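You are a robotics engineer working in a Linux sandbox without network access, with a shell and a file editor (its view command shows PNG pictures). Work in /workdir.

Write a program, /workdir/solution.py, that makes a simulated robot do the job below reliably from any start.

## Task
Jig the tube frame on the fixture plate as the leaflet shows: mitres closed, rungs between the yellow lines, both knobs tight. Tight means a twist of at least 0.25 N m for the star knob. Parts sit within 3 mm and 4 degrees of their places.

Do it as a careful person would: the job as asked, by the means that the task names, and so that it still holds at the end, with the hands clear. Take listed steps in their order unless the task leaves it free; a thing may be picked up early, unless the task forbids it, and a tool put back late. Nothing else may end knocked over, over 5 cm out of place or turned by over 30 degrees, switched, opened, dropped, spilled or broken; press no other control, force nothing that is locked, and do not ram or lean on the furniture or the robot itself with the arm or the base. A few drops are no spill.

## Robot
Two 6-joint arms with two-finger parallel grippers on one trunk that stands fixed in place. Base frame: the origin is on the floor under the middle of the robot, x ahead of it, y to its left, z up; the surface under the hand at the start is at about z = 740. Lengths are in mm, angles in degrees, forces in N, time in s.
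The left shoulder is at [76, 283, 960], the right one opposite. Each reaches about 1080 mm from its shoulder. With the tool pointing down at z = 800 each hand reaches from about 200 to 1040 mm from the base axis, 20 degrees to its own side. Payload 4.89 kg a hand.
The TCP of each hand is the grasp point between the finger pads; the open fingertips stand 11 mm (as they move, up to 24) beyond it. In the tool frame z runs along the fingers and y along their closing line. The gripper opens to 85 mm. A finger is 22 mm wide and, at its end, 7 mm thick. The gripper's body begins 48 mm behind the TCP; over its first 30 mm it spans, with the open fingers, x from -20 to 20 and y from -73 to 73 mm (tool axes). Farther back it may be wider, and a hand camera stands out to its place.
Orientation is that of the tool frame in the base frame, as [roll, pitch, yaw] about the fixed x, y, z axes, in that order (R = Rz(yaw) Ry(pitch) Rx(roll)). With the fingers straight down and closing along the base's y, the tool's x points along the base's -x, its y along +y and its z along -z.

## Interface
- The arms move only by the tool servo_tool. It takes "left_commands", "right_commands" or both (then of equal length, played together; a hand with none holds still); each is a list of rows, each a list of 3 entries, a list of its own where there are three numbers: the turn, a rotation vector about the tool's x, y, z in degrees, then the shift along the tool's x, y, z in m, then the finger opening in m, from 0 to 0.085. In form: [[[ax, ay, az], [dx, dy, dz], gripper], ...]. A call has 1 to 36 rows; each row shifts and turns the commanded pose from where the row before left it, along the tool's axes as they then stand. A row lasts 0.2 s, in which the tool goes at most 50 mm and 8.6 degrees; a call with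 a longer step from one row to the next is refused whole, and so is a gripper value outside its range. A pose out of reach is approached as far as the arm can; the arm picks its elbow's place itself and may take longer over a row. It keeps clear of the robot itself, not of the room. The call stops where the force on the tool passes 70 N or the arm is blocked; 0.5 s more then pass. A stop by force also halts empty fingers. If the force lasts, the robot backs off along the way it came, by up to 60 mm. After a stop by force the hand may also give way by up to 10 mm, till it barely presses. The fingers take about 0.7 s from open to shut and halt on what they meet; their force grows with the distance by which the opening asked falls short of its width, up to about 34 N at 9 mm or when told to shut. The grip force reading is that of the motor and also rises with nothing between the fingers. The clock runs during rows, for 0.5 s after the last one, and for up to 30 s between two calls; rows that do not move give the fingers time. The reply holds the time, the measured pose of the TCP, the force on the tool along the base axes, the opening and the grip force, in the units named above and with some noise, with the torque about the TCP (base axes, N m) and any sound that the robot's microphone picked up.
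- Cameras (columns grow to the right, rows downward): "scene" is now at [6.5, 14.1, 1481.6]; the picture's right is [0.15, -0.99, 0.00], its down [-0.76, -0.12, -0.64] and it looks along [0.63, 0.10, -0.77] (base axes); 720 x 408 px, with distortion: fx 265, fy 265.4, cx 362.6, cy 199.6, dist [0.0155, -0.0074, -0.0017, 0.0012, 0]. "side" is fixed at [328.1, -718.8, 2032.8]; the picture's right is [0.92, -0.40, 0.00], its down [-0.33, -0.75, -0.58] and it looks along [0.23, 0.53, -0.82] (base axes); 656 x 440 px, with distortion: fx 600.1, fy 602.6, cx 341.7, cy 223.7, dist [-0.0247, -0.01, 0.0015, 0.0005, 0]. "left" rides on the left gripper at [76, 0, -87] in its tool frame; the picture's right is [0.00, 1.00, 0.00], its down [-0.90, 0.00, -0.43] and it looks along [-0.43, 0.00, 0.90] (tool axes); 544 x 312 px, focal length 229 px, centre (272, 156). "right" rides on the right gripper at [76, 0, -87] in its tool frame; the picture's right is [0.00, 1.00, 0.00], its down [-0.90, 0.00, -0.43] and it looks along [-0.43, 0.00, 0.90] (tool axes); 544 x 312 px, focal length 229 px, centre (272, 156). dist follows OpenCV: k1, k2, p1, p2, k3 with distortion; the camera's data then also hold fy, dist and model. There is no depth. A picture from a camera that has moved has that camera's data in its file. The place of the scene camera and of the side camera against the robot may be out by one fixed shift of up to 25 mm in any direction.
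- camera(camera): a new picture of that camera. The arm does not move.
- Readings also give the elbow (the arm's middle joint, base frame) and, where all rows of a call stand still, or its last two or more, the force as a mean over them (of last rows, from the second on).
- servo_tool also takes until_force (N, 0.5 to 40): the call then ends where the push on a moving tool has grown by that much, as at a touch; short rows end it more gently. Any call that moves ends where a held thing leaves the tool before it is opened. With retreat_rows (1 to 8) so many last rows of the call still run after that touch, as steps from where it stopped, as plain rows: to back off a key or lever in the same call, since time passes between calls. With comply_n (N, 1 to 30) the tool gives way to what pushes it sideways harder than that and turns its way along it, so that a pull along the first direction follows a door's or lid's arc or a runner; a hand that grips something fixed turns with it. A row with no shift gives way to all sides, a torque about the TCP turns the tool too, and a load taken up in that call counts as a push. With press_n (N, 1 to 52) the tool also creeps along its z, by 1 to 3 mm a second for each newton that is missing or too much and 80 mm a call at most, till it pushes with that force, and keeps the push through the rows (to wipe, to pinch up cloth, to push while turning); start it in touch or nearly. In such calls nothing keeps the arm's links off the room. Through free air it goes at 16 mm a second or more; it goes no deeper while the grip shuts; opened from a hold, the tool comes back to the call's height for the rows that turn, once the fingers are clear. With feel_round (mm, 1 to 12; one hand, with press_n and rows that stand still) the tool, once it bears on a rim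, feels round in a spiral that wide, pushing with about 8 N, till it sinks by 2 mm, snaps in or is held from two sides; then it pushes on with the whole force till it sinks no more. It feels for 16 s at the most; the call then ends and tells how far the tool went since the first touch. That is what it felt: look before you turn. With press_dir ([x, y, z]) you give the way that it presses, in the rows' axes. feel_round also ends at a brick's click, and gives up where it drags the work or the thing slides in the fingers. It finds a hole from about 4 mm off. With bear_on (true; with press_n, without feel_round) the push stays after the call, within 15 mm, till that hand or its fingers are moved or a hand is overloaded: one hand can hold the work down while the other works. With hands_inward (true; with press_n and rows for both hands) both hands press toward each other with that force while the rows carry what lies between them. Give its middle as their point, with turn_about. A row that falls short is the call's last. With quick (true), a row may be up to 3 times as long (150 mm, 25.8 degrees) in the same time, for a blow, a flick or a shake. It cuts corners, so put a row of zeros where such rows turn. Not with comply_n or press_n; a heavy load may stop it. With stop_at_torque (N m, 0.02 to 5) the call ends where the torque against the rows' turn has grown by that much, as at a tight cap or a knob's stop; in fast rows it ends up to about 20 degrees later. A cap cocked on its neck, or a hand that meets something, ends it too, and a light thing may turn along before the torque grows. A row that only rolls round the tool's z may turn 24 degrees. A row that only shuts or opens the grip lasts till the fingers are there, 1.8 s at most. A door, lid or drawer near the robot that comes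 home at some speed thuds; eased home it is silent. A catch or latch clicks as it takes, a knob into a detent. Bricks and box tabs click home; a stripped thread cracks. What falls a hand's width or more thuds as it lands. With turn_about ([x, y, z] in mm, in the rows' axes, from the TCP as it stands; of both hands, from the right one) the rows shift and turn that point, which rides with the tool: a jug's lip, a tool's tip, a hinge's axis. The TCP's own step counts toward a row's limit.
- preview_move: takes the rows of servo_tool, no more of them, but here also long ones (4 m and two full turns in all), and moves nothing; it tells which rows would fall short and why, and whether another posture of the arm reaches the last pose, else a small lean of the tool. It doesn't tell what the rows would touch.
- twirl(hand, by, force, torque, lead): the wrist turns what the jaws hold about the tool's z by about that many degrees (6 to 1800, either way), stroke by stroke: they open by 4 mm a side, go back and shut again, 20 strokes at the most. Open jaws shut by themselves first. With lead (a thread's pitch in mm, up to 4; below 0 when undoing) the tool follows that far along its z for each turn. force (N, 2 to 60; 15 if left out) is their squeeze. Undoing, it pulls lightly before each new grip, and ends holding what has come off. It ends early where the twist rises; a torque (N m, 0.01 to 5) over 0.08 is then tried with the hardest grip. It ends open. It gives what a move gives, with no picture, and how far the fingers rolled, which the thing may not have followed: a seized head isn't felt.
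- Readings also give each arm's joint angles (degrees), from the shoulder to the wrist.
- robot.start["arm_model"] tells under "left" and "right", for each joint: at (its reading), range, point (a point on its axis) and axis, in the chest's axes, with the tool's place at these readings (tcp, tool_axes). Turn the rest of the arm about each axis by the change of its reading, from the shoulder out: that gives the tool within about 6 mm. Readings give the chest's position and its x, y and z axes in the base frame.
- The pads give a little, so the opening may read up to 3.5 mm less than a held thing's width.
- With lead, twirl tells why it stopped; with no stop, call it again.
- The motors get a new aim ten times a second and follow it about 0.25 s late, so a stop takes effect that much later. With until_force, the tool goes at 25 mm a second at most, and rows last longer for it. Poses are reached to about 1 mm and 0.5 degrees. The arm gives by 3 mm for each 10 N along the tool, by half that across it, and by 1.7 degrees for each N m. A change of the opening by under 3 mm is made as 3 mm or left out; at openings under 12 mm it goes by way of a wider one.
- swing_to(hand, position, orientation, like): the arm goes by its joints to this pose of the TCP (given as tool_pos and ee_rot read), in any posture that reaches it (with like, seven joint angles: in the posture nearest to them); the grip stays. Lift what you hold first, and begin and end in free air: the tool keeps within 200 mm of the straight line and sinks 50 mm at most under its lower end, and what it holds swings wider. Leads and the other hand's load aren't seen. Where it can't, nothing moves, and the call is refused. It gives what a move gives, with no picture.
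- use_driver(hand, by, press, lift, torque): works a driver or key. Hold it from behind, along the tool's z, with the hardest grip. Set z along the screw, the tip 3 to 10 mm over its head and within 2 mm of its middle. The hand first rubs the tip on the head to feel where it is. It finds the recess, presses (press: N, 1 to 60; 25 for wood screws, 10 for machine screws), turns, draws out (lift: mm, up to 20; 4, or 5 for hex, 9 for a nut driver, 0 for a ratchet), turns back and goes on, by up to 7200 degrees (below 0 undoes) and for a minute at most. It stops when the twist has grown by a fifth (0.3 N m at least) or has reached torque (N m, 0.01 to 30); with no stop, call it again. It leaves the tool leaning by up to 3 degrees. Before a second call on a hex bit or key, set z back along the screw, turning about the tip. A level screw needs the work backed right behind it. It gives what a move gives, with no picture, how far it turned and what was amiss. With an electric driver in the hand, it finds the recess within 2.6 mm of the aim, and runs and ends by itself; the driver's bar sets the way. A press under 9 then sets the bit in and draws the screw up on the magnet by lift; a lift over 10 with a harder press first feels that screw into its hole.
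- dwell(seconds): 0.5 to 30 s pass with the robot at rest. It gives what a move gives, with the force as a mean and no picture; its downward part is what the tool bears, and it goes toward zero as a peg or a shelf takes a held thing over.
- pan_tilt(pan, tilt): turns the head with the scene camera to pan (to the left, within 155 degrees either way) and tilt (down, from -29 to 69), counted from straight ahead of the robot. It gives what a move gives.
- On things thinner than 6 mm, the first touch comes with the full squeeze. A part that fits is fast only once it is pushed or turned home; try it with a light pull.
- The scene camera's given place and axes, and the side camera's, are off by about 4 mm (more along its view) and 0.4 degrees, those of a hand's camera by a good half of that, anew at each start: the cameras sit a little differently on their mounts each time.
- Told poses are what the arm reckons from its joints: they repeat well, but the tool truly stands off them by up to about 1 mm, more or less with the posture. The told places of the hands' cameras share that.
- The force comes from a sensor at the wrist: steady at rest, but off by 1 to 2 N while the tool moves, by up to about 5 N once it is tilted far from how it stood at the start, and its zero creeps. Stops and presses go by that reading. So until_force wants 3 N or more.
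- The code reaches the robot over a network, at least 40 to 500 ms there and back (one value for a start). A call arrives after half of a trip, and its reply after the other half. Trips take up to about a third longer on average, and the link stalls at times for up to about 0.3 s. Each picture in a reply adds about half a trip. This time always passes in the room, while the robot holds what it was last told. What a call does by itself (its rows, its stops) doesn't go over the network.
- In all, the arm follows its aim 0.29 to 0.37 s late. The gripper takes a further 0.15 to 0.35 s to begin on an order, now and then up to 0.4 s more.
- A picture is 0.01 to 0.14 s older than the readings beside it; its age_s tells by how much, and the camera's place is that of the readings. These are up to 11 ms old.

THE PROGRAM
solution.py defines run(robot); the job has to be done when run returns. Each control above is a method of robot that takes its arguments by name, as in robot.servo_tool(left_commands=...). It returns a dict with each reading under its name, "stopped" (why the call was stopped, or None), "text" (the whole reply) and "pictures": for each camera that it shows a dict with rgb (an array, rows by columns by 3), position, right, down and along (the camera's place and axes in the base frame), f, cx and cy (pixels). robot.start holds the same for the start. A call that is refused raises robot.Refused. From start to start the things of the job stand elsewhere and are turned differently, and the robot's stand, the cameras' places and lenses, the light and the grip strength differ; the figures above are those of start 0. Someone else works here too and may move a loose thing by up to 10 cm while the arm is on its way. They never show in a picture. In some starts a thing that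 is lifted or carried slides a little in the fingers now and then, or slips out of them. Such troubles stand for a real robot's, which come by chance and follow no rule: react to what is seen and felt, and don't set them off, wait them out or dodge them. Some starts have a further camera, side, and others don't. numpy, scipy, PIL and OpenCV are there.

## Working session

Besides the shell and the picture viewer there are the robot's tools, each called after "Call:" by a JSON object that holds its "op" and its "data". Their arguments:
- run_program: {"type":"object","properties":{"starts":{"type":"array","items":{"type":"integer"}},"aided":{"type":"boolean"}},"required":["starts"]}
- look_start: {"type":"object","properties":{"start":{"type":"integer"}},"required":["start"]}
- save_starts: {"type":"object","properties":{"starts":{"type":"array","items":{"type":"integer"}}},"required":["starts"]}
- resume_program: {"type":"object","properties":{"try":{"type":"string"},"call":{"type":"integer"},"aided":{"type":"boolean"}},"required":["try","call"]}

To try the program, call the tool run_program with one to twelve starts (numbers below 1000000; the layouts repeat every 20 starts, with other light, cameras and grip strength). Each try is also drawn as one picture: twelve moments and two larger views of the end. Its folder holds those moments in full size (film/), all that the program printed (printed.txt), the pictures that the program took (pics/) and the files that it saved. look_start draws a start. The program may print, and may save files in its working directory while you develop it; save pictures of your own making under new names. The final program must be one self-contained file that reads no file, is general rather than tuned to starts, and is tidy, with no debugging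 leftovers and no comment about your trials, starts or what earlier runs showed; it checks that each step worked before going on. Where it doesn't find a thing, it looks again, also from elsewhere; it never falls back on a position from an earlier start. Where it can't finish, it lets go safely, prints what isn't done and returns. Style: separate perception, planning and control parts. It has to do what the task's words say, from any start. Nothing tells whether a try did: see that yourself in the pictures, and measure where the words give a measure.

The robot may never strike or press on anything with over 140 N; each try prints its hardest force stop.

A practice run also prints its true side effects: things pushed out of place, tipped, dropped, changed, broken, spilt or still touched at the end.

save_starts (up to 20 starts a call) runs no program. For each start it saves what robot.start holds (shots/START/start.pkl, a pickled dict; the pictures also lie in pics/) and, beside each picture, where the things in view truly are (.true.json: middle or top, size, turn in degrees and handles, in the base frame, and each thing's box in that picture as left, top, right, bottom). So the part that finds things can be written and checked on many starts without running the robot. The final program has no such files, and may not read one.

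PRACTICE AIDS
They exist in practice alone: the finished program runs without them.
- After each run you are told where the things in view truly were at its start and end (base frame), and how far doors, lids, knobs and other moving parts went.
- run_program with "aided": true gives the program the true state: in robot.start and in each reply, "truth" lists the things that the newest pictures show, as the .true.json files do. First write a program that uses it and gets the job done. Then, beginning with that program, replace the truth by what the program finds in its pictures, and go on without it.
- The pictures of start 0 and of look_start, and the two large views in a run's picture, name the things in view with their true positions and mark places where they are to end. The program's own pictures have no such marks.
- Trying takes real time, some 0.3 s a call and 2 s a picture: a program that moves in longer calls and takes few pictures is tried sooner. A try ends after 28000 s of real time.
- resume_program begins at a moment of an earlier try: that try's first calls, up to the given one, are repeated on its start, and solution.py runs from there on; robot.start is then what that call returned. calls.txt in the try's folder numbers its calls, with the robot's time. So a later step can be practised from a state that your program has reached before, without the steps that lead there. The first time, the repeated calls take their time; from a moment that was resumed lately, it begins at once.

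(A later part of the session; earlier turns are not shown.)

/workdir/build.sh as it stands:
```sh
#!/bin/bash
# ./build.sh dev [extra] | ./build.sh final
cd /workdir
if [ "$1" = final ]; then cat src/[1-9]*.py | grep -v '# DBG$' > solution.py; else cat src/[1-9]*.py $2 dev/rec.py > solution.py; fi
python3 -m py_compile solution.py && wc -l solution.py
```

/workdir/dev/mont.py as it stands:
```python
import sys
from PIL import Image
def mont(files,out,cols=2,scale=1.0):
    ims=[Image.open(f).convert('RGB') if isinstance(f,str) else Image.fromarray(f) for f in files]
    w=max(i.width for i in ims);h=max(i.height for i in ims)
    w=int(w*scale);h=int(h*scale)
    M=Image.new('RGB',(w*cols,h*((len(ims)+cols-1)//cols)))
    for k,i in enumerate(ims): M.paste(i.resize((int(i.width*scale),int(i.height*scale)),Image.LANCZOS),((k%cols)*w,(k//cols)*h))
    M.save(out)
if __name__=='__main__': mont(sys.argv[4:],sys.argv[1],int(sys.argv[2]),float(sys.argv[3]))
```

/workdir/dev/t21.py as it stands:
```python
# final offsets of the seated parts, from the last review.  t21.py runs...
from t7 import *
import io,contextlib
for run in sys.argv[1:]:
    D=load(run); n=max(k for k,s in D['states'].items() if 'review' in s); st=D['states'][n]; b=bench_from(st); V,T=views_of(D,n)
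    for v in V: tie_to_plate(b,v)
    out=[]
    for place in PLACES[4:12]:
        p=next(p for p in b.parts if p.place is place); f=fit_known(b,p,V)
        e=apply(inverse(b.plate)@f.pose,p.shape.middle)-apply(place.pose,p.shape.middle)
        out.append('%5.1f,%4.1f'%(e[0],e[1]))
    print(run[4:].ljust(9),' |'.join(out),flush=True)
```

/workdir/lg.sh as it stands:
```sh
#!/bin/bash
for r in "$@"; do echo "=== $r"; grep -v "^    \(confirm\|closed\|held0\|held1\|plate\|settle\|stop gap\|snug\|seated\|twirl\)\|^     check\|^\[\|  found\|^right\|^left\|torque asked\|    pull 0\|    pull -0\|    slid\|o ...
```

Call:
{"op": "run_program", "data": {"starts": [201,204,136,132,123,135], "aided": true}}

```text
start 201: the program ran to its end; ended at 1098 s after 359 calls; force stops 0; side effects: none; picture: runs/045_start201/film.png
truly, at the start (base frame, mm): corner stop middle [744.0, -459.0, 756.0], turned 162.0 degrees; corner stop middle [522.0, -329.0, 756.0], turned 23.0 degrees; corner stop middle [734.0, -313.0, 756.0], turned 79.0 degrees; corner stop middle [888.0, -452.0, 756.0], turned 114.0 degrees; long mitred tube middle [798.0, 305.0, 752.0], turned -1.0 degrees; short mitred tube middle [730.0, 412.0, 752.0], turned 4.0 degrees; square-cut rung middle [971.0, 405.0, 752.0], turned -4.0 degrees; red clamp bar middle [956.0, 133.0, 746.0], turned -95.0 degrees; long mitred tube middle [866.0, 355.0, 752.0], turned -2.0 degrees; short mitred tube middle [743.0, 518.0, 752.0], turned 4.0 degrees; square-cut rung middle [906.0, 491.0, 752.0], turned -29.0 degrees; red clamp bar middle [933.0, -80.0, 746.0], turned -96.0 degrees; star knob middle [964.0, -217.0, 753.0], turned -124.0 degrees; star knob middle [852.0, -220.0, 753.0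], turned -69.0 degrees
truly, at the end (base frame, mm): corner stop middle [700.0, -100.0, 766.0], turned -180.0 degrees; corner stop middle [850.0, 200.0, 766.0], turned 0.0 degrees; corner stop middle [700.0, 200.0, 766.0], turned 90.0 degrees; corner stop middle [850.0, -100.0, 766.0], turned -90.0 degrees; long mitred tube middle [851.0, 50.0, 774.0], turned 90.0 degrees; short mitred tube middle [775.0, -99.0, 774.0], turned 0.0 degrees; square-cut rung middle [774.0, 100.0, 774.0], turned 180.0 degrees; red clamp bar middle [774.0, -50.0, 793.0], turned 0.0 degrees; long mitred tube middle [699.0, 51.0, 774.0], turned -90.0 degrees; short mitred tube middle [775.0, 199.0, 774.0], turned 180.0 degrees; square-cut rung middle [776.0, 0.0, 774.0], turned 0.0 degrees; red clamp bar middle [775.0, 150.0, 793.0], turned -180.0 degrees; star knob middle [775.0, 150.0, 812.0], turned -165.0 degrees; star knob middle [775.0, -50.0, 812.0], turned -92.0 degrees

start 204: the program ran to its end; ended at 1186 s after 374 calls; force stops 0; side effects: none; picture: runs/045_start204/film.png
truly, at the start (base frame, mm): corner stop middle [712.0, -504.0, 756.0], turned 161.0 degrees; corner stop middle [607.0, -468.0, 756.0], turned -85.0 degrees; corner stop middle [469.0, -349.0, 756.0], turned -117.0 degrees; corner stop middle [440.0, -481.0, 756.0], turned 13.0 degrees; long mitred tube middle [767.0, 149.0, 752.0], turned 6.0 degrees; short mitred tube middle [640.0, 264.0, 752.0], turned 0.0 degrees; square-cut rung middle [851.0, 274.0, 752.0], turned 5.0 degrees; red clamp bar middle [854.0, 4.0, 746.0], turned -84.0 degrees; long mitred tube middle [795.0, 217.0, 752.0], turned -2.0 degrees; short mitred tube middle [622.0, 349.0, 752.0], turned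 21.0 degrees; square-cut rung middle [889.0, 336.0, 752.0], turned 8.0 degrees; red clamp bar middle [844.0, -197.0, 746.0], turned -87.0 degrees; star knob middle [715.0, -327.0, 753.0], turned -115.0 degrees; star knob middle [841.0, -472.0, 753.0], turned 81.0 degrees
truly, at the end (base frame, mm): corner stop middle [600.0, -250.0, 766.0], turned -180.0 degrees; corner stop middle [750.0, 50.0, 766.0], turned 0.0 degrees; corner stop middle [750.0, -250.0, 766.0], turned -90.0 degrees; corner stop middle [600.0, 50.0, 766.0], turned 90.0 degrees; long mitred tube middle [751.0, -100.0, 774.0], turned 90.0 degrees; short mitred tube middle [675.0, -249.0, 774.0], turned 0.0 degrees; square-cut rung middle [675.0, -151.0, 774.0], turned 0.0 degrees; red clamp bar middle [676.0, -1.0, 793.0], turned 0.0 degrees; long mitred tube middle [599.0, -100.0, 774.0], turned -90.0 degrees; short mitred tube middle [675.0, 49.0, 774.0], turned 180.0 degrees; square-cut rung middle [675.0, -50.0, 774.0], turned 0.0 degrees; red clamp bar middle [675.0, -200.0, 793.0], turned -180.0 degrees; star knob middle [675.0, 0.0, 812.0], turned -42.0 degrees; star knob middle [675.0, -200.0, 812.0], turned 82.0 degrees

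start 136: the program ran to its end; ended at 1203 s after 455 calls; force stops 0; side effects: none; picture: runs/045_start136/film.png
truly, at the start (base frame, mm): corner stop middle [552.0, -338.0, 756.0], turned -112.0 degrees; corner stop middle [671.0, -382.0, 756.0], turned -121.0 degrees; corner stop middle [809.0, -258.0, 756.0], turned -114.0 degrees; corner stop middle [819.0, -429.0, 756.0], turned 127.0 degrees; long mitred tube middle [808.0, 245.0, 752.0], turned 6.0 degrees; short mitred tube middle [705.0, 368.0, 752.0], turned 3.0 degrees; square-cut rung middle [946.0, 374.0, 752.0], turned -5.0 degrees; red clamp bar middle [952.0, 89.0, 746.0], turned -98.0 degrees; long mitred tube middle [803.0, 308.0, 752.0], turned -1.0 degrees; short mitred tube middle [685.0, 428.0, 752.0], turned 2.0 degrees; square-cut rung middle [888.0, 440.0, 752.0], turned 1.0 degrees; red clamp bar middle [948.0, -120.0, 746.0], turned -82.0 degrees; star knob middle [951.0, -268.0, 753.0], turned 15.0 degrees; star knob middle [1051.0, -268.0, 753.0], turned 71.0 degrees
truly, at the end (base frame, mm): corner stop middle [850.0, 150.0, 766.0], turned 0.0 degrees; corner stop middle [700.0, 150.0, 766.0], turned 90.0 degrees; corner stop middle [850.0, -150.0, 766.0], turned -90.0 degrees; corner stop middle [700.0, -150.0, 766.0], turned -180.0 degrees; long mitred tube middle [699.0, 0.0, 774.0], turned -90.0 degrees; short mitred tube middle [775.0, -149.0, 774.0], turned 0.0 degrees; square-cut rung middle [775.0, 51.0, 774.0], turned 0.0 degrees; red clamp bar middle [775.0, 101.0, 793.0], turned 0.0 degrees; long mitred tube middle [851.0, 0.0, 774.0], turned 90.0 degrees; short mitred tube middle [775.0, 149.0, 774.0], turned 180.0 degrees; square-cut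 rung middle [774.0, -51.0, 774.0], turned 0.0 degrees; red clamp bar middle [776.0, -100.0, 793.0], turned 180.0 degrees; star knob middle [775.0, -100.0, 812.0], turned -33.0 degrees; star knob middle [775.0, 100.0, 812.0], turned 84.0 degrees

start 132: the program ran to its end; ended at 1040 s after 332 calls; force stops 0; side effects: none; picture: runs/045_start132/film.png
truly, at the start (base frame, mm): corner stop middle [517.0, -178.0, 756.0], turned 160.0 degrees; corner stop middle [513.0, -431.0, 756.0], turned 175.0 degrees; corner stop middle [634.0, -310.0, 756.0], turned -4.0 degrees; corner stop middle [632.0, -431.0, 756.0], turned 12.0 degrees; long mitred tube middle [750.0, 211.0, 752.0], turned 1.0 degrees; short mitred tube middle [663.0, 316.0, 752.0], turned -9.0 degrees; square-cut rung middle [896.0, 307.0, 752.0], turned 0.0 degrees; red clamp bar middle [917.0, 11.0, 746.0], turned -91.0 degrees; long mitred tube middle [770.0, 262.0, 752.0], turned 0.0 degrees; short mitred tube middle [630.0, 381.0, 752.0], turned -2.0 degrees; square-cut rung middle [896.0, 405.0, 752.0], turned 30.0 degrees; red clamp bar middle [903.0, -195.0, 746.0], turned -99.0 degrees; star knob middle [745.0, -394.0, 753.0], turned 39.0 degrees; star knob middle [1017.0, -410.0, 753.0], turned -19.0 degrees
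truly, at the end (base frame, mm): corner stop middle [800.0, -200.0, 766.0], turned -90.0 degrees; corner stop middle [650.0, -200.0, 766.0], turned -180.0 degrees; corner stop middle [800.0, 101.0, 766.0], turned 0.0 degrees; corner stop middle [650.0, 100.0, 766.0], turned 90.0 degrees; long mitred tube middle [801.0, -49.0, 774.0], turned 90.0 degrees; short mitred tube middle [725.0, 100.0, 774.0], turned 180.0 degrees; square-cut rung middle [725.0, -1.0, 774.0], turned 0.0 degrees; red clamp bar middle [726.0, 50.0, 793.0], turned 0.0 degrees; long mitred tube middle [649.0, -50.0, 774.0], turned -90.0 degrees; short mitred tube middle [726.0, -199.0, 774.0], turned 0.0 degrees; square-cut rung middle [725.0, -100.0, 774.0], turned 0.0 degrees; red clamp bar middle [725.0, -150.0, 793.0], turned -180.0 degrees; star knob middle [725.0, -150.0, 812.0], turned 18.0 degrees; star knob middle [725.0, 50.0, 812.0], turned -45.0 degrees

start 123: the program ran to its end; ended at 988 s after 350 calls; force stops 0; side effects: none; picture: runs/045_start123/film.png
truly, at the start (base frame, mm): corner stop middle [641.0, -261.0, 756.0], turned -136.0 degrees; corner stop middle [543.0, -431.0, 756.0], turned -8.0 degrees; corner stop middle [780.0, -223.0, 756.0], turned -47.0 degrees; corner stop middle [750.0, -416.0, 756.0], turned 159.0 degrees; long mitred tube middle [733.0, 286.0, 752.0], turned 4.0 degrees; short mitred tube middle [692.0, 412.0, 752.0], turned 2.0 degrees; square-cut rung middle [926.0, 411.0, 752.0], turned -1.0 degrees; red clamp bar middle [935.0, 159.0, 746.0], turned 92.0 degrees; long mitred tube middle [760.0, 351.0, 752.0], turned 3.0 degrees; short mitred tube middle [649.0, 503.0, 752.0], turned 1.0 degrees; square-cut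 rung middle [886.0, 531.0, 752.0], turned 25.0 degrees; red clamp bar middle [940.0, -66.0, 746.0], turned -76.0 degrees; star knob middle [872.0, -202.0, 753.0], turned -84.0 degrees; star knob middle [972.0, -338.0, 753.0], turned -26.0 degrees
truly, at the end (base frame, mm): corner stop middle [850.0, -100.0, 766.0], turned -90.0 degrees; corner stop middle [850.0, 200.0, 766.0], turned 0.0 degrees; corner stop middle [700.0, 200.0, 766.0], turned 90.0 degrees; corner stop middle [700.0, -100.0, 766.0], turned -180.0 degrees; long mitred tube middle [699.0, 50.0, 774.0], turned -90.0 degrees; short mitred tube middle [775.0, -98.0, 774.0], turned 0.0 degrees; square-cut rung middle [775.0, 100.0, 774.0], turned 0.0 degrees; red clamp bar middle [774.0, -50.0, 793.0], turned 0.0 degrees; long mitred tube middle [851.0, 50.0, 774.0], turned 90.0 degrees; short mitred tube middle [775.0, 199.0, 774.0], turned 180.0 degrees; square-cut rung middle [775.0, 0.0, 774.0], turned 0.0 degrees; red clamp bar middle [774.0, 150.0, 793.0], turned 0.0 degrees; star knob middle [775.0, -50.0, 812.0], turned -105.0 degrees; star knob middle [775.0, 150.0, 812.0], turned -48.0 degrees

start 135: the program ran to its end; ended at 1050 s after 348 calls; force stops 0; side effects: none; picture: runs/045_start135/film.png
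truly, at the start (base frame, mm): corner stop middle [724.0, -225.0, 756.0], turned 90.0 degrees; corner stop middle [527.0, -264.0, 756.0], turned -24.0 degrees; corner stop middle [997.0, -226.0, 756.0], turned 87.0 degrees; corner stop middle [744.0, -370.0, 756.0], turned -5.0 degrees; long mitred tube middle [769.0, 284.0, 752.0], turned -2.0 degrees; short mitred tube middle [700.0, 420.0, 752.0], turned -7.0 degrees; square-cut rung middle [890.0, 413.0, 752.0], turned -11.0 degrees; red clamp bar middle [1096.0, 388.0, 746.0], turned -99.0 degrees; long mitred tube middle [788.0, 348.0, 752.0], turned 4.0 degrees; short mitred tube middle [647.0, 504.0, 752.0], turned 17.0 degrees; square-cut rung middle [835.0, 495.0, 752.0], turned 0.0 degrees; red clamp bar middle [947.0, -67.0, 746.0], turned 71.0 degrees; star knob middle [912.0, -224.0, 753.0], turned -103.0 degrees; star knob middle [855.0, -336.0, 753.0], turned -23.0 degrees
truly, at the end (base frame, mm): corner stop middle [700.0, -100.0, 766.0], turned -180.0 degrees; corner stop middle [850.0, -100.0, 766.0], turned -90.0 degrees; corner stop middle [850.0, 200.0, 766.0], turned 0.0 degrees; corner stop middle [700.0, 200.0, 766.0], turned 90.0 degrees; long mitred tube middle [699.0, 50.0, 774.0], turned -90.0 degrees; short mitred tube middle [775.0, 199.0, 774.0], turned -180.0 degrees; square-cut rung middle [774.0, 100.0, 774.0], turned 0.0 degrees; red clamp bar middle [775.0, 151.0, 793.0], turned -180.0 degrees; long mitred tube middle [851.0, 50.0, 774.0], turned 90.0 degrees; short mitred tube middle [775.0, -98.0, 774.0], turned 0.0 degrees; square-cut rung middle [775.0, 0.0, 774.0], turned 0.0 degrees; red clamp bar middle [776.0, -50.0, 793.0], turned 0.0 degrees; star knob middle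 [775.0, 150.0, 812.0], turned -97.0 degrees; star knob middle [775.0, -50.0, 812.0], turned -37.0 degrees
```

```bash
cd /workdir && ./lg.sh 045_start201 045_start204 045_start136 045_start132 045_start123 045_start135; python3 dev/t21.py 045_start201 045_start204 045_start136 045_start132 045_start123 045_start135 2>&1 | tail -30; head -18 dev/off.py
```

```text
=== 045_start201
    feel []
The frame is jigged and both knobs are tight.
rss 371 cpu 45
=== 045_start204
  fallen star knob [ 714.6 -327.5  753.6] tilt 3.9 s0.89 w1.00 n194
    again gap -0.2 [-0.03 -0.36 -0.1  -0.21  0.18 -0.13] [-1.7  1.6  5.4] [-0.18  0.11  0.17]
    again gap -0.2 [-0.23 -0.11 -0.31  0.31 -0.08 -0.07] [-2.9 -2.1  5.5] [ 0.11 -0.08 -0.04]
    short [-4.45 -0.52 -5.8  -0.8   0.31  0.61]
   [253] servo_tool stopped: stopped in row 5 (left hand): the held thing left the tool; the commanded pose is now the measured one
Looking again, as the rung has left the fingers.
       true square-cut rung [883.0, 318.0, 752.0] 6.0 0
    short [-5.52 -0.05 -2.85 -0.2   0.5   0.4 ]
The frame is jigged and both knobs are tight.
rss 457 cpu 75
=== 045_start136
    met [  0.21  -0.64 -14.65   0.1    0.    -0.32] [-0.6  0.6  1.2] [-0.07 -0.06  0.  ]
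Looking again, as the fingers met something.
       true corner stop [671.0, -382.0, 756.0] -121.0 0
       true corner stop [809.0, -258.0, 756.0] -114.0 0
       true corner stop [813.0, -486.0, 756.0] 135.0 0
   [65] servo_tool stopped: stopped in row 5 (right hand): the held thing left the tool; the commanded pose is now the measured one
Looking again, as the corner stop has left the fingers.
       true corner stop [671.0, -382.0, 756.0] -121.0 0
       true corner stop [809.0, -258.0, 756.0] -114.0 0
       true corner stop [810.0, -471.0, 756.0] 135.0 0
   [186] servo_tool stopped: stopped in row 4 (left hand): the held thing left the tool; the commanded pose is now the measured one
Looking again, as the long tube has left the fingers.
       true long mitred tube [807.0, 245.0, 752.0] 6.0 0
       true short mitred tube [705.0, 368.0, 752.0] 3.0 0
    short [-3.54 -0.88 -4.37  0.2   0.5   0.  ]
   [339] servo_tool stopped: stopped in row 7 (left hand): the held thing left the tool; the commanded pose is now the measured one
Looking again, as the clamp bar has left the fingers.
       true red clamp bar [916.0, 73.0, 746.0] -91.0 0
       true red clamp bar [776.0, -100.0, 793.0] 180.0 0
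The frame is jigged and both knobs are tight.
rss 371 cpu 61
=== 045_start132
The frame is jigged and both knobs are tight.
rss 371 cpu 43
=== 045_start123
The frame is jigged and both knobs are tight.
rss 370 cpu 43
=== 045_start135
    again gap -0.2 [-0.25 -0.26 -0.33  0.2  -0.14  0.06] [-1.7 -2.7  3.9] [ 0.02 -0.15  0.06]
    short [-0.24  2.3   4.6  -0.   -0.5   0.1 ]
The frame is jigged and both knobs are tight.
rss 370 cpu 42
start201    0.7,-1.1 | -0.9, 1.3 |  0.0, 1.5 | -0.0,-1.4 |  0.0,-0.0 | -0.0,-0.0 | -0.8, 0.3 |  0.4,-0.1
start204    0.7,-0.9 | -0.9, 0.3 | -0.0, 1.2 | -0.0,-1.3 |  0.0,-0.6 | -0.0, 0.2 | -0.0,-0.1 |  0.7,-0.8
start136    0.6,-0.2 | -0.8, 1.2 |  0.0, 0.8 | -0.0,-1.1 | -0.0,-0.9 | -0.0, 0.8 |  0.9,-0.1 | -0.4, 0.6
start132    0.6,-0.8 | -0.9, 0.3 |  0.0, 1.0 | -0.0,-0.6 | -0.0,-0.3 |  0.0,-0.9 | -0.0,-0.4 |  0.7, 0.1
start123    1.0,-1.3 | -0.9, 1.7 | -0.0, 1.5 |  0.0,-0.7 |  0.0,-0.1 |  0.0, 0.3 | -0.8, 0.2 | -0.6,-0.1
start135    0.8, 0.0 | -0.9, 0.6 | -0.0, 1.2 |  0.0,-0.4 |  0.0, 0.3 | -0.0,-0.2 |  1.0, 0.3 |  0.1, 0.9
import sys,pickle,json,glob,time; sys.path.insert(0,'dev'); sys.path.insert(0,'.')
import numpy as np, cv2
np.set_printoptions(precision=2,suppress=True,linewidth=200)
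src=''.join(open(f).read() for f in sorted(glob.glob('src/[0-9]*.py')))
import os; _f=open('/tmp/sol_%d.tmp'%os.getpid(),'w'); _f.write(src); _f.close(); os.replace(_f.name,'/tmp/sol_lib.py'); sys.path.insert(0,'/tmp')
from sol_lib import *
import sol_lib as S
from mont import mont
def mkview(d,wood=None):
    h=d['camera']
    if h not in HANDS: return View(d['picture'])
    T=shift(*d[h+'_tool_pos']); T[:3,:3]=Rotation.from_euler('xyz',d[h+'_ee_rot'],degrees=True).as_matrix()
    v=View(d['picture'],T,d[h+'_width'],wood); v.hand=h; v.call=d['call']; return v
def truth(s):
    T={}
    for f in glob.glob(f'shots/{s%20}/pics/*.true.json'):
        for t in json.load(open(f))['things']: T[(t['name'],tuple(t['centre']))]=t
    return list(T.values())
```

```bash
cd /workdir && R=$(ls runs | grep '^035\|^039' | tr '\n' ' '); set -- $R; (OMP_NUM_THREADS=1 timeout 550 python3 dev/t32.py 1 77 $1 $2 $3 $4 $5 $6 $7 $8 $9 ${10} > /tmp/t32a.txt 2>&1 &) ; OMP_NUM_THREADS=1 timeout 550 python3 dev/t32.py 1 79 ${11} ${12} ${13} ${14} ${15} ${16} ${17} ${18} ${19} ${20} > /tmp/t32b.txt 2>&1; sleep 15; cat /tmp/t32[ab].txt
```

```text
{} {'corner stop': 38, 'long tube': 20, 'short tube': 20, 'rung': 20, 'clamp bar': 20, 'star knob': 20} {'direct': 100, 'stage direct': 38}
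039_start136 star knob [1050. -268.] -> [1126. -278.] yaw 20 leaflet 63 ['NONE'] 0s
{'star knob': 1} {'corner stop': 40, 'long tube': 20, 'short tube': 20, 'rung': 20, 'clamp bar': 20, 'star knob': 20} {'stage direct': 24, 'direct': 113, 'drag stage direct': 2, 'NONE': 1}
```

```bash
cd /workdir && ./build.sh final && sed -n '/^# Perception/,/^# Planning/p' solution.py | head -330
```

```text
1942 solution.py
# Perception: pictures, finding things in them and measuring their poses
# =============================================================================

# A fit's support is the share of the edges that were found, ends is that of its best end, seen counts the samples.
Fit = namedtuple("Fit", "pose support ends seen")
Matches = namedtuple("Matches", "points normals pixels offsets searched found")

# How far a fit may move from its first guess: shifts along x, y and z, then turns about them.
ON_SURFACE = (30, 30, 0.05, 0.02, 0.02, 20)
IN_PLACE = (2, 2, 0.05, 0.02, 0.02, 10)
UNCONSTRAINED = (30, 30, 15, 15, 15, 20)
STEADY_IN_FINGERS = (1.5, 0.4, 0.7, 0.4, 1, 0.4)
SLID_IN_FINGERS = (8, 0.4, 5, 0.5, 6, 0.5)
ARM_ERROR = (0.8, 0.8, 0.8, 0.08, 0.08, 0.08)


def ramp(values, zero, one):
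    return np.clip((values - zero) / (one - zero), 0, 1)


def disc(radius):
    return cv2.getStructuringElement(cv2.MORPH_ELLIPSE, (2 * radius + 1,) * 2)


class View:
    """One picture with its camera, and maps of how much each pixel looks like each material."""

    def __init__(self, picture, tool=None, opening=85.0, wood=None):
        axes = np.stack([picture[name] for name in ("right", "down", "along")], axis=1)
        self.told_pose = shift(*picture["position"])
        self.told_pose[:3, :3] = Rotation.from_matrix(axes).as_matrix()
        self.told_focal = np.array([picture["f"], picture.get("fy", picture["f"])], float)
        self.centre = np.array([picture["cx"], picture["cy"]]) - 0.5
        self.distortion = picture.get("dist")
        self.rgb, self.tool = np.asarray(picture["rgb"]), tool
        self.fingers = Solids() if tool is None else finger_solids(round(opening)).moved(tool)
        self.wood = self._wood_colour(wood)
        self.correct(np.zeros(7))

    def correct(self, mount):
        """Apply the camera's calibration: a twist of its mount and a change of focal length."""
        self.pose = self.told_pose @ twist_pose(mount[:6])
        self.focal = self.told_focal + mount[6]

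    @property
    def eye(self):
        return self.pose[:3, 3]

    def project(self, points):
        local = (points - self.eye) @ self.pose[:3, :3]
        plane = local[:, :2] / np.maximum(local[:, 2:], 1.0)
        if self.distortion is not None:
            k1, k2, p1, p2, k3 = self.distortion
            x, y = np.clip(plane, -2, 2).T
            r2 = x * x + y * y
            scale = 1 + r2 * (k1 + r2 * (k2 + r2 * k3))
            plane = np.c_[x * scale + 2 * p1 * x * y + p2 * (r2 + 2 * x * x),
                          y * scale + p1 * (r2 + 2 * y * y) + 2 * p2 * x * y]
        return plane * self.focal + self.centre

    def shows(self, points, border=4):
        pixels = self.project(points)
        limit = np.array(self.rgb.shape[1::-1]) - 1 - border
        ahead = (points - self.eye) @ self.pose[:3, 2] > 20
        return ahead & (pixels >= border).all(axis=1) & (pixels <= limit).all(axis=1)

    def rays(self, pixels):
        """A hand camera's lines of sight through the pixels."""
        return np.c_[(pixels - self.centre) / self.focal, np.ones(len(pixels))] @ self.pose[:3, :3].T

    def covered_by(self, solids):
        """A mask of a hand camera's pixels that look at the solids."""
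        rows, columns = self.rgb.shape[:2]
        grid = np.stack(np.meshgrid(np.arange(0.5, columns, 2), np.arange(0.5, rows, 2)), -1)
        hit = solids.hide(self.eye, self.eye + 2000 * self.rays(grid.reshape(-1, 2))).reshape(grid.shape[:2])
        return hit.repeat(2, 0).repeat(2, 1)[:rows, :columns]

    def sample(self, image, pixels):
        where = [pixels[..., 1], pixels[..., 0]]
        if image.ndim == 2:
            return map_coordinates(image, where, order=1, mode="nearest")
        return np.stack([map_coordinates(image[..., c], where, order=1, mode="nearest") for c in range(3)], -1)

    @cached_property
    def colour(self):
        return cv2.GaussianBlur(self.rgb.astype(np.float32), (0, 0), 0.6)

    @cached_property
    def paleness(self):
        """High on bare steel, lower on wood, paint and the plate."""
        red, blue = self.colour[..., 0], self.colour[..., 2]
        return np.minimum(red, blue) - 0.25 * red

    @cached_property
    def _logs(self):
        """Warmth (red over blue), redness (red over green) and brightness, as logarithms."""
        red, green, blue = np.moveaxis(np.log(cv2.GaussianBlur(self.rgb.astype(np.float32), (0, 0), 0.9) + 6), 2, 0)
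        return np.stack([red - blue, red - green, (red + green + blue) / 3], -1)

    def _wood_colour(self, known):
        """The table's colour in this picture, which the other colours are measured against."""
        warmth, redness, brightness = np.moveaxis(self._logs, 2, 0)
        wood = (warmth > 0.35) & (warmth < 1.2) & (redness > 0.1) & (redness < 0.5) & (brightness > 4.0)
        if known is not None:
            wood &= np.abs(warmth - known[0]) < 0.15
        if wood.mean() < 0.1:
            return np.array([0.6, 0.22, 4.7]) if known is None else known
        return np.median(self._logs[wood], axis=0)

    @cached_property
    def tones(self):
        warmth, redness, brightness = np.moveaxis(self._logs - self.wood.astype(np.float32), 2, 0)
        blue = ramp(warmth, -0.6, -1.0)
        grey = ramp(warmth, -0.08, -0.26) * (1 - blue)
        nearby = cv2.medianBlur(np.uint8(np.clip(brightness[::4, ::4] * 60 + 160, 0, 255)), 31)
        contrast = brightness - (cv2.resize(nearby, brightness.shape[::-1]).astype(np.float32) - 160) / 60
        dark = ramp(np.minimum(contrast, brightness + 0.2), -0.35, -0.8)
        hollow = cv2.morphologyEx(brightness, cv2.MORPH_BLACKHAT, disc(7))
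        return {"blue": blue,
                "red": ramp(redness, 0.25, 0.7),
                "brass": ramp(warmth, 0.15, 0.45) * ramp(redness, 0.45, 0.25),
                "bore": ramp(hollow, 0.1, 0.4),
                "steel": grey * ramp(brightness, -0.6, -0.3),
                "plate": grey * ramp(brightness, 0.25, -0.15),
                "paper": grey * ramp(brightness, 0.1, 0.35),
                "black": dark * ramp(redness, 0.4, 0.2) * (1 - blue)}


def edge_choice(view, shape, pose, coarse):
    """The edge samples to look for, those of them that have to show, and the directions that lead out of the part."""
    eye = apply(inverse(pose), view.eye)
    rays = eye - shape.points
    rays /= np.linalg.norm(rays, axis=1, keepdims=True)
    facing_a, facing_b = (shape.face_a * rays).sum(1), (shape.face_b * rays).sum(1)
    if shape.tone == "steel":
        rise_a, rise_b = shape.face_a @ pose[2, :3], shape.face_b @ pose[2, :3]
        up_a, up_b = rise_a > rise_a.max() - 1e-6, rise_b > rise_a.max() - 1e-6
        on_top = (up_a != up_b) & (np.where(up_a, facing_a, facing_b) > 0.1)
        return on_top, on_top, np.where(up_a[:, None], shape.face_b, shape.face_a)
    silhouette, outward = facing_a * facing_b < 0, shape.face_a + shape.face_b
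    if coarse:
        return silhouette & ~shape.is_peg, silhouette, outward
    pixels_deep = shape.depth * view.focal[0] / np.linalg.norm(eye - shape.points, axis=1)
    front = np.maximum(facing_a, facing_b)
    distinct = np.where(silhouette, front, np.minimum(facing_a, facing_b)) * pixels_deep > 3
    marks = shape.is_mark & (facing_a > 0.25)
    return distinct | marks, silhouette | marks, outward


def match_edges(view, shape, pose, others, reach, coarse):
    """Search across each visible edge sample, up to reach pixels, for the edge in the picture."""
    chosen, needed, outward = edge_choice(view, shape, pose, coarse)
    points = apply(pose, shape.points)
    chosen = chosen & view.shows(points)
    blockers = shape.solids.grown(-0.4).moved(pose) + others + view.fingers.grown(1.0)
    chosen[chosen] = ~blockers.hide(view.eye, points[chosen])
    points, outward = points[chosen], outward[chosen] @ pose[:3, :3].T
    pixels = view.project(points)
    along = view.project(points + 0.1 * shape.tangents[chosen] @ pose[:3, :3].T) - pixels
    along /= np.linalg.norm(along, axis=1, keepdims=True) + 1e-12
    normals = along[:, ::-1] * (1, -1)
    normals *= np.where(((view.project(points + 0.1 * outward) - pixels) * normals).sum(1) < 0, -1, 1)[:, None]
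    steps = np.arange(-reach - 1, reach + 1.01, 0.5)
    grid = (pixels[:, None, None] + steps[:, None, None] * normals[:, None, None]
            + np.array([-1, 0, 1])[:, None] * along[:, None, None])
    if coarse:
        profile = view.sample(view.tones[shape.tone], grid).mean(axis=2)
        slope, least = profile[:, :-2] - profile[:, 2:], 0.06
    elif shape.tone == "steel":
        profile = view.sample(view.paleness, grid).mean(axis=2)
        slope, least = profile[:, :-2] - profile[:, 2:], 2.0
    else:
        profile = view.sample(view.colour, grid).mean(axis=2)
        slope, least = np.linalg.norm(profile[:, :-2] - profile[:, 2:], axis=2), 4.0
    steps = steps[2:-2]
    before, here, after = slope[:, :-2], slope[:, 1:-1], slope[:, 2:]
    strength = np.where((here >= before) & (here >= after) & (here > least), here, 0)
    best = np.argmax(strength * np.exp(-0.8 * (steps / reach) ** 2), axis=1)
    row = np.arange(len(best))
    found = strength[row, best] > 0
    before, here, after = before[row, best], here[row, best], after[row, best]
    offsets = steps[best] + 0.25 * (before - after) / np.minimum(before - 2 * here + after, -1e-6)
    numbers = np.flatnonzero(chosen)
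    return Matches(shape.points[numbers[found]], normals[found], (pixels + offsets[:, None] * normals)[found],
                   offsets[found], numbers[needed[chosen]], numbers[found & needed[chosen] & (np.abs(offsets) < 1)])


def solve_pose(pose, prior, frame, spread, views, matches, scale):
    """Robust Gauss-Newton steps on the edge distances; spread weighs twists in frame from the prior pose."""
    stiffness = 1 / np.array(spread, float) ** 2
    for _ in range(3):
        hessian = np.diag(stiffness)
        gradient = stiffness * pose_twist(inverse(frame) @ pose @ inverse(prior) @ frame)
        for view, match in zip(views, matches):
            points = apply(pose, match.points)
            errors = ((view.project(points) - match.pixels) * match.normals).sum(1)
            local = (points - view.eye) @ view.pose[:3, :3]
            pull = match.normals * view.focal / local[:, 2:]
            pull = np.c_[pull, -(pull * local[:, :2]).sum(1) / local[:, 2]] @ view.pose[:3, :3].T @ frame[:3, :3]
            rows = np.c_[pull, np.radians(np.cross(apply(inverse(frame), points), pull))]
            weights = 1 / (1 + (errors / scale) ** 2)
            hessian += rows.T @ (rows * weights[:, None])
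            gradient += rows.T @ (errors * weights)
        pose = frame @ twist_pose(-np.linalg.solve(hessian, gradient)) @ inverse(frame) @ pose
    return pose


def fit_shape(shape, pose, views, others, spread, frame=None, coarse=(), fine=(2.5, 2, 2)):
    """Refine a pose on the edges in the views: first on the material's outline, then on fine edges."""
    frame = shift(*apply(pose, shape.middle)) if frame is None else frame
    prior = pose
    for reach, is_coarse in [(r, True) for r in coarse] + [(r, False) for r in fine]:
        matches = [match_edges(view, shape, pose, others, reach, is_coarse) for view in views]
        pose = solve_pose(pose, prior, frame, spread, views, matches, max(0.5, reach / 4))
    matches = [match_edges(view, shape, pose, others, 2, False) for view in views]
    searched = np.concatenate([match.searched for match in matches])
    tried, hits = Counter(shape.edge_ids[searched]), Counter(shape.edge_ids[np.concatenate([m.found for m in matches])])
    shares = {edge: hits[edge] / count for edge, count in tried.items() if count >= 4}
    ends = [shares.get(edge, 0) for edge in set(shape.edge_ids[np.abs(shape.tangents[:, 0]) < 0.9])]
    return Fit(pose, float(np.mean(list(shares.values()) or [0])), max(ends), len(searched))


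def refit(shape, pose, views, others, spread=ON_SURFACE):
    """The best fit near a pose, sought over short and over longer distances; a far one has to be clearly better."""
    starts = [pose @ turn(Z, yaw) for yaw in ((0, 20, -20) if shape is KNOB else (0,))]
    fits = [fit_shape(shape, start, views, others, spread, coarse=coarse, fine=(3, 2, 2))
            for coarse in ((), (6, 3), (14, 8, 4)) for start in starts]
    moves = [np.linalg.norm(apply(fit.pose - pose, shape.middle)) for fit in fits]
    merits = [fit.support - np.clip(0.04 * (move - 1.5), 0, 0.15) for fit, move in zip(fits, moves)]
    fit = next(fit for fit, merit in zip(fits, merits) if merit > max(merits) - 0.04)
    step = 360 / shape.turns
    return fit._replace(pose=fit.pose @ turn(Z, step * round(yaw_of(inverse(fit.pose) @ pose) / step)))


def is_sure(shape, fit, least=0.6):
    """Whether a fit stands on enough edges; a tube also needs an end, or it may lie anywhere along its line."""
    return fit.seen > 24 and fit.support > least and (shape.tone != "steel" or fit.ends > 0.5)


def is_confirmed(shape, fit, views, others, least):
    """Whether a fit is sure in all views together, or in most of them singly; far from the plate they differ by mm."""
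    if is_sure(shape, fit, least) or fit.support < 0.45:
        return is_sure(shape, fit, least)
    singles = [fit_shape(shape, fit.pose, [view], others, ARM_ERROR, fine=(3, 2)) for view in views]
    votes = [is_sure(shape, single, 0.85) for single in singles if single.seen > 24]
    return sum(votes) >= max(2, 0.7 * len(votes))


class TopMap:
    """The views' evidence for one material, projected onto a level plane."""

    def __init__(self, views, tone, height, centre, reach, hidden=Solids(), cell=2.0):
        self.cell, self.origin = cell, np.asarray(centre[:2], float) - reach
        count = int(2 * reach / cell) + 1
        grid = np.mgrid[:count, :count][::-1].reshape(2, -1).T * cell + self.origin
        points = np.c_[grid, np.full(len(grid), height)]
        samples, lit = [], np.zeros(len(points), bool)
        for view in views:
            shown = np.flatnonzero(view.shows(points))
            samples.append((shown, view.sample(view.tones[tone], view.project(points[shown]))))
            lit[shown] |= samples[-1][1] > 0.2
        total, weight = np.zeros(len(points)), np.zeros(len(points))
        for view, (shown, values) in zip(views, samples):
            keep = lit[shown]
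            keep[keep] = ~(hidden + view.fingers.grown(2.0)).hide(view.eye, points[shown[keep]])
            share = (300 / np.linalg.norm(points[shown[keep]] - view.eye, axis=1)) ** 4
            total[shown[keep]] += share * values[keep]
            weight[shown[keep]] += share
        self.value = (total / np.maximum(weight, 1e-12)).reshape(count, count).astype(np.float32)

    def _pixels(self, polygon, origin):
        return [np.int32(np.round((polygon - origin) / self.cell * 16))]

    def erase(self, polygon):
        cv2.fillPoly(self.value, self._pixels(polygon, self.origin), 0, shift=4)

    def mean(self, polygon):
        mask = cv2.fillPoly(np.zeros(self.value.shape, np.uint8), self._pixels(polygon, self.origin), 1, shift=4)
        return float(self.value[mask > 0].mean()) if mask.any() else 0.0

    def peaks(self, polygon, yaws, count, least, surround=None, ring=8.0):
        """The best (score, x, y, yaw) for a polygon that is full of the material, with none around it."""
        rows, columns = np.nonzero(self.value > 0.3)
        if not len(rows):
            return []
        half = int((np.linalg.norm(polygon if surround is None else surround, axis=1).max() + ring) / self.cell) + 2
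        top, left = max(rows.min() - 15, 0), max(columns.min() - 15, 0)
        value = self.value[top:rows.max() + 16, left:columns.max() + 16]
        best, best_yaw = np.zeros_like(value), np.zeros_like(value)
        blank, origin = np.zeros((2 * half + 1,) * 2, np.uint8), -half * self.cell
        for yaw in yaws:
            spin = turn(Z, yaw)[:2, :2].T
            inside = cv2.fillPoly(blank.copy(), self._pixels(polygon @ spin, origin), 1, shift=4)
            outer = (cv2.dilate(inside, disc(int(ring / self.cell))) if surround is None
                     else cv2.fillPoly(inside.copy(), self._pixels(surround @ spin, origin), 1, shift=4))
            kernel = inside / inside.sum() - (outer - inside) / (outer - inside).sum()
            score = cv2.filter2D(value, -1, kernel.astype(np.float32), borderType=cv2.BORDER_CONSTANT)
            best_yaw[score > best] = yaw
            best = np.maximum(best, score)
        rows, columns = np.nonzero((best == cv2.dilate(best, np.ones((9, 9)))) & (best > least))
        found = [(float(best[r, c]), *(self.origin + self.cell * np.array([c + left, r + top])), float(best_yaw[r, c]))
                 for r, c in zip(rows, columns)]
        return sorted(found, reverse=True)[:count]


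def footprint(shape, pose):
    return apply(pose, np.c_[shape.outline, np.zeros(len(shape.outline))])[:, :2]


def gap_to(others, shape, pose):
    """A part's distance from the table and the other things; negative where it would reach into them."""
    points = apply(pose, np.vstack([shape.skin, shape.body[0].mean(axis=0)]))
    return min(others.distance(points).min(), points[:, 2].min() - TABLE_Z)


def material_share(shape, pose, views, others):
    """How much of what the views show of a part's skin looks like its material."""
    points, values = apply(pose, shape.skin), []
    for view in views:
        blockers = shape.solids.grown(-1.5).moved(pose) + others + view.fingers
        shown = points[view.shows(points) & ~blockers.hide(view.eye, points)]
        values += list(view.sample(view.tones[shape.tone], view.project(shown)))
    return np.mean(values or [0])


def find_upright(shape, views, surface, centre, reach, others, count):
    """Up to count things of this shape that stand on the surface within reach of the centre."""
    height = surface + shape.height
    top = TopMap(views, shape.tone, height, centre, reach + shape.radius, others.grown(0.5))
    yaws = np.arange(0, 360 / shape.turns, np.clip(np.degrees(5 / shape.radius), 2, 10))
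```

```bash
cd /workdir && sed -n '/^# Perception/,/^# Planning/p' solution.py | tail -n +331
```

```text
    middle, fits = shape.middle[:2], []
    for _, x, y, yaw in top.peaks(shape.outline - middle, yaws, count + 12, 0.22):
        pose = flat_pose(x, y, height, yaw) @ shift(*-middle)
        if top.mean(footprint(shape, pose)) < 0.4:
            continue
        fit = fit_shape(shape, pose, views, others, ON_SURFACE, coarse=(8, 5, 3))
        covered = top.mean(footprint(shape, fit.pose)) > 0.45
        if covered and gap_to(others, shape, fit.pose) > -4 and is_confirmed(shape, fit, views, others, 0.7):
            fits.append(fit)
            top.erase(footprint(shape, fit.pose))
    return sorted(fits, key=lambda fit: -fit.support)[:count]


def guess_plate(views, centre, reach):
    """The plate's rough pose from its dark rectangle, or None."""
    top = TopMap(views, "plate", TABLE_Z + PLATE.height, centre, reach, cell=5.0)
    peaks = top.peaks(PLATE.outline, np.arange(-90, 90, 2), 1, 0.35, ring=20)
    return flat_pose(*peaks[0][1:3], TABLE_Z + PLATE.height, peaks[0][3]) if peaks else None


def measure_plate(views, centre):
    """The plate's pose from close views, or None."""
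    guess = guess_plate(views, centre, 330)
    if guess is None:
        return None
    fit = fit_shape(PLATE, guess, views, Solids(), (30, 30, 5, 0.5, 0.5, 10), coarse=(8, 4), fine=(5, 3, 2))
    return flat_pose(*fit.pose[:2, 3], guess[2, 3], yaw_of(fit.pose)) if is_sure(PLATE, fit) else None


def register_plate(view, plate, others, spread=ARM_ERROR, fine=(3, 2, 2)):
    """The plate's pose as this one picture has it."""
    return fit_shape(PLATE, plate, [view], others + STUD_SOLIDS.grown(1.0).moved(plate), spread, view.pose, fine=fine)


def calibrate(views, plate):
    """A hand camera's mount and the plate's pose, from pictures of the plate at several hand turns."""
    studs = STUD_SOLIDS.grown(1.0).moved(plate)
    seen = [register_plate(view, plate, Solids(), (4, 4, 4, 0.5, 0.5, 0.5), (8, 5, 3, 2)).pose for view in views]
    matches = [match_edges(view, PLATE, pose, studs, 2, False) for view, pose in zip(views, seen)]

    def errors(values):
        pose = plate @ flat_pose(*values[7:])
        distances = []
        for view, match in zip(views, matches):
            view.correct(values[:7])
            distances.append(((view.project(apply(pose, match.points)) - match.pixels) * match.normals).sum(1))
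        distances = np.concatenate(distances)
        distances /= (1 + (distances / 0.6) ** 2) ** 0.25
        return np.r_[distances, values / (3, 3, 3, 0.4, 0.4, 0.4, 0.7, 30, 30, 0.5, 10)]

    values = least_squares(errors, np.zeros(11), x_scale="jac").x
    for view in views:
        view.correct(values[:7])
    return values[:7], plate @ flat_pose(*values[7:])


def find_leaflet(views, plate):
    """The pose of the middle of the leaflet's foot, its x pointing away from the plate; or None."""
    top = TopMap(views, "paper", TABLE_Z + 2, apply(plate, (280, 0, 0)), 420, PLATE.solids.moved(plate), cell=3.0)
    yaws = yaw_of(plate) + np.arange(-25, 25.1, 1.0)
    peaks = top.peaks(rectangle(5, 210) + (5, 0), yaws, 1, 0.3, surround=rectangle(12, 225) - (2, 0))
    return flat_pose(*peaks[0][1:3], TABLE_Z, peaks[0][3]) if peaks else None


def fit_held(shape, in_hand, view):
    """The held part's pose in this picture; it may have slid or swung between the pads."""
    pose, pads = view.tool @ in_hand, view.tool @ shift(z=14)
    spin = np.r_[np.zeros(5), 15 * (shape is KNOB)]
    steady, *slid = [fit_shape(shape, pose, [view], Solids(), spread + spin, pads, coarse, fine=(3, 2, 2))
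                     for spread, coarse in ((STEADY_IN_FINGERS, ()), (SLID_IN_FINGERS, (6, 3)),
                                            (SLID_IN_FINGERS, (14, 8, 4)))]
    slid = max(slid, key=lambda fit: fit.support)
    return slid if slid.support > steady.support + 0.08 else steady


def blind_spots(view, bench, tone):
    """The pixels that show a known thing which looks like this material; the bare plate is as dark as a knob."""
    alike = sum((part.solids for part in bench.parts if part.shape.tone == tone), bench.leaflet + view.fingers)
    mask = view.covered_by(alike.grown(3.0))
    if tone == "black":
        mask |= view.covered_by(bench.fixed.grown(3.0)) & ~view.covered_by(bench.solids_of_parts())
    return mask


class Evidence:
    """What the hand cameras' views show of one material, apart from the things that are known to look like it."""

    def __init__(self, views, bench, tone):
        self.views = views
        self.maps = [np.where(blind_spots(view, bench, tone), 0, cv2.GaussianBlur(view.tones[tone], (0, 0), 1.2) - 0.45)
                     for view in views]

    def at(self, points):
        """For each view and point: positive where the material shows, negative where it doesn't, else zero."""
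        values = np.zeros((len(self.views), len(points)))
        for view, image, row in zip(self.views, self.maps, values):
            pixels = np.round(view.project(points)).astype(int)
            shown = ((pixels >= 0) & (pixels < image.shape[::-1])).all(axis=1)
            row[shown] = image[pixels[shown, 1], pixels[shown, 0]]
        return np.where(points[:, 2] > TABLE_Z - 2, values, -0.5)

    def overlap(self, points, normals):
        """How much each sample of a face adds to the overlap of a thing's picture with the material."""
        facing = [np.maximum(((view.eye - points) * normals).sum(1), 0) / np.linalg.norm(view.eye - points, axis=1)
                  for view in self.views]
        return (self.at(points) * facing).sum(0)

    def seeds(self, centre, reach, count, random):
        """The points within reach of the centre where the material most likely is."""
        points = [np.empty((0, 3))]
        for view, image in zip(self.views, self.maps):
            pixels = np.argwhere(image > 0.05)[:, ::-1]
            rays = view.rays(pixels[random.integers(len(pixels), size=6000)] if len(pixels) else pixels)
            heights = TABLE_Z + random.uniform(5, 90, len(rays))
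            points.append(view.eye + rays * ((heights - view.eye[2]) / np.minimum(rays[:, 2], -0.05))[:, None])
        points = np.vstack(points)
        points = points[np.linalg.norm((points - centre)[:, :2], axis=1) < reach]
        return points[np.argsort(-self.at(points).sum(0) - random.uniform(0, 1, len(points)))[:count]]

    def spots(self, centre, reach, count):
        """The likeliest points for the material that lie well apart."""
        points, spots = self.seeds(centre, reach, 20000, np.random.default_rng(0)), []
        while len(points) and len(spots) < count:
            spots.append(points[0])
            points = points[np.linalg.norm((points - points[0])[:, :2], axis=1) > 100]
        return spots


def face_samples(shape, count, random):
    """Points spread evenly over the faces of a shape's body, from its middle, and their normals."""
    hulls = [ConvexHull(piece) for piece in shape.body]
    triangles = np.vstack([hull.points[hull.simplices] for hull in hulls])
    areas = np.linalg.norm(np.cross(triangles[:, 1] - triangles[:, 0], triangles[:, 2] - triangles[:, 0]), axis=1)
    chosen = np.searchsorted(np.cumsum(areas) / areas.sum(), (np.arange(count) + 0.5) / count)
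    points = (random.dirichlet((1, 1, 1), count)[:, :, None] * triangles[chosen]).sum(1)
    normals = np.vstack([hull.equations[:, :3] for hull in hulls])[chosen]
    keep = normals[:, 2] > 0.9 if shape.tone == "steel" else shape.solids.distance(points + normals) > 0
    return points[keep] - shape.middle, normals[keep]


def rough_poses(shape, evidence, centre, reach, count):
    """Distinct poses in which the shape covers its material, by a random search from many seeds.

    A tube mirrors the table in its sides, so only its upper face counts.
    """
    random = np.random.default_rng(0)
    middles = evidence.seeds(centre, reach, 300, random)
    if not len(middles):
        return []
    steel = shape.tone == "steel"
    probes, normals = face_samples(shape, 300 if steel else 140, random)
    turns = Rotation.from_quat(random.normal(size=(len(middles), 4)) * ((0, 0, 1, 1) if steel else 1))

    def score(middles, turns):
        axes = turns.as_matrix().transpose(0, 2, 1)
        overlap = evidence.overlap((middles[:, None] + probes @ axes).reshape(-1, 3), (normals @ axes).reshape(-1, 3))
        return overlap.reshape(len(middles), -1).mean(1) - 10 * (steel & (axes[:, 2, 2] < 0.72))

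    scores = score(middles, turns)
    for size in np.geomspace(0.6 * shape.radius, 1.0, 130):
        moved = middles + random.normal(size=middles.shape) * size * random.uniform(0, 0.7, (len(middles), 1))
        swing = random.normal(size=middles.shape) * size / shape.radius * random.uniform(0, 1.5, (len(middles), 1))
        turned = Rotation.from_rotvec(swing) * turns
        new = score(moved, turned)
        better = new > scores
        middles[better], scores[better] = moved[better], new[better]
        turns = Rotation.from_quat(np.where(better[:, None], turned.as_quat(), turns.as_quat()))
    poses = []
    for i in np.argsort(-scores):
        pose = shift(*middles[i]) @ turn(turns[i].as_rotvec(degrees=True), 1.0) @ shift(*-shape.middle)
        corners = apply(pose, shape.corners)
        if len(poses) < count and all(np.abs(corners - apply(other, shape.corners)).max() > 9 for other in poses):
            poses.append(pose)
    return poses


def knob_guesses(bench, views, centre, reach):
    """Poses for a fallen knob. On the dark plate it may stand out by its brass hub or its bore alone."""
    guesses = rough_poses(KNOB, Evidence(views, bench, "black"), centre, reach, 12)
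    axes = [turn(Z, 137.5 * k) @ turn(X, np.degrees(np.arccos(1 - k / 24))) for k in range(49)]
    guesses += [shift(*apply(star, KNOB.middle)) @ axis @ shift(*-KNOB.middle) for star in guesses[:1] for axis in axes]
    hubs = rough_poses(HUB, Evidence(views, bench, "brass"), centre, reach, 24)
    guesses += [hub @ rolled(HUB, roll) @ shift(z=KNOB.depth) for hub in hubs for roll in (0, 180)]
    height = bench.plate[2, 3] + KNOB.height
    bores = TopMap(views, "bore", height, bench.plate[:3, 3], 200, bench.solids(), cell=1.5)
    for _, x, y, _ in bores.peaks(circle(0, 0, 4.5, 12), [0], 3, 0.3, ring=6):
        guesses += [flat_pose(x, y, height, yaw) for yaw in (0, 30)]
        guesses += [flat_pose(x, y, height, yaw) @ turn(X, 42) for yaw in range(0, 360, 45)]
    return guesses


def find_fallen(shape, bench, views, centre, reach):
    """The best fit for a part that may lie any way up, on the table or on other things; or None."""
    others, guesses = bench.solids(), [part.pose for part in bench.gone if part.shape is shape]
    if shape is KNOB:
        guesses += knob_guesses(bench, views, centre, reach)
        coarse, fine, least = (), (6, 5, 4, 3, 2, 2), 0.5
    else:
        mitred = shape in (LONG, SHORT)
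        lyings = [rolled(shape, roll) for roll in (0, 90, 270)] + [turn(Z, 180)] if mitred else [np.eye(4)]
        guesses += rough_poses(shape, Evidence(views, bench, shape.tone), centre, reach, 32 // len(lyings))
        guesses = [pose @ lying for pose in guesses for lying in lyings]
        coarse, fine, least = (6, 4, 3), (3, 2, 2, 2), 0.64
    fits = [fit_shape(shape, pose, views, others, UNCONSTRAINED, coarse=coarse, fine=fine) for pose in guesses]
    for fit in sorted(fits, key=lambda fit: -fit.support):
        if shape is BAR and tilt_of(fit.pose) > 90:
            fit = fit._replace(pose=fit.pose @ rolled(BAR, 180))
        if (fit.seen > 90 and (abs(gap_to(others, shape, fit.pose)) < 4 or bench.is_engaged(shape, fit.pose))
                and is_confirmed(shape, fit, views, others, least + 15 / fit.seen)
                and material_share(shape, fit.pose, views, others) > 0.2):
            return fit
    return None


def seek_fallen(shape, bench, views, centre, reach):
    """Look for a fallen part over a whole area, then spot by spot, as sheen or the floor may outdo it; or None."""
    spots = Evidence(views, bench, shape.tone).spots(centre, reach, int(reach / 45))
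    areas = [(centre, reach)] + [(spot, 60) for spot in spots]
    return next(filter(None, (find_fallen(shape, bench, views, *area) for area in areas)), None)


def tie_to_plate(bench, view):
    """Correct the view's place so that the plate, if it shows, stands where the bench has it."""
    fit = register_plate(view, bench.plate, bench.solids_of_parts().grown(1.0))
    if is_sure(PLATE, fit) and fit.seen > 80:
        view.pose = bench.plate @ inverse(fit.pose) @ view.pose


def fit_known(bench, part, views):
    """A known part's fit; on the plate, the edges that butt against its neighbours are left out."""
    if part.on_table or tilt_of(part.pose) > 5:
        return refit(part.shape, part.pose, views, bench.solids(part))
    return refit(part.shape, part.pose, views, bench.solids_of_parts(part).grown(2.5), IN_PLACE)


def find_missing_parts(bench, views, centre, reach, fallen=True):
    """Add to the bench the missing parts that the views show within reach of the centre."""
    for shape in filter(bench.missing, PART_SHAPES):
        fits = find_upright(shape, views, TABLE_Z, centre, reach, bench.solids(), bench.missing(shape))
        if fallen and (not fits or fits[0].support < 0.9):
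            fit = (find_fallen if fits else seek_fallen)(shape, bench, views, centre, reach)
            if fit and (not fits or fit.support > fits[0].support + 0.04 and tilt_of(fit.pose) > 5):
                fits = [fit]
        bench.parts += [Part(shape, fit.pose) for fit in fits]


def update_bench(bench, views, centre, reach):
    """Measure anew the parts that the views show, and look for those that have gone.

    A seated part that can't be made out keeps its place unless it turns up elsewhere.
    """
    for view in views:
        tie_to_plate(bench, view)
    gone = []
    for part in bench.parts:
        if np.linalg.norm((part.middle - centre)[:2]) < reach + part.shape.radius and not bench.is_clamped(part):
            fit = fit_known(bench, part, views)
            if fit.seen > 24 and fit.support < (0.45 if part.place else 0.7):
                gone.append(part)
            elif fit.seen > 60:
                part.pose = fit.pose
                if part.place and not bench.fills(part.pose, part.place, leeway=1.15):
                    part.place = None
    for part in gone:
        bench.lose(part)
    find_missing_parts(bench, views, centre, reach)
    bench.note_seated()
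    for part in gone:
        if bench.missing(part.shape) and any(place is part.place for place in bench.open_places()):
            bench.parts.append(part)


# =============================================================================
# Planning: reach, clearance, grasps and routes
```

```bash
cd /workdir && cp solution.py dev/final_v2.py && grep -c "truth" solution.py; md5sum solution.py
```

```text
0
80d1cdf6dc8d7db85d5e820a7d31f06c  solution.py
```

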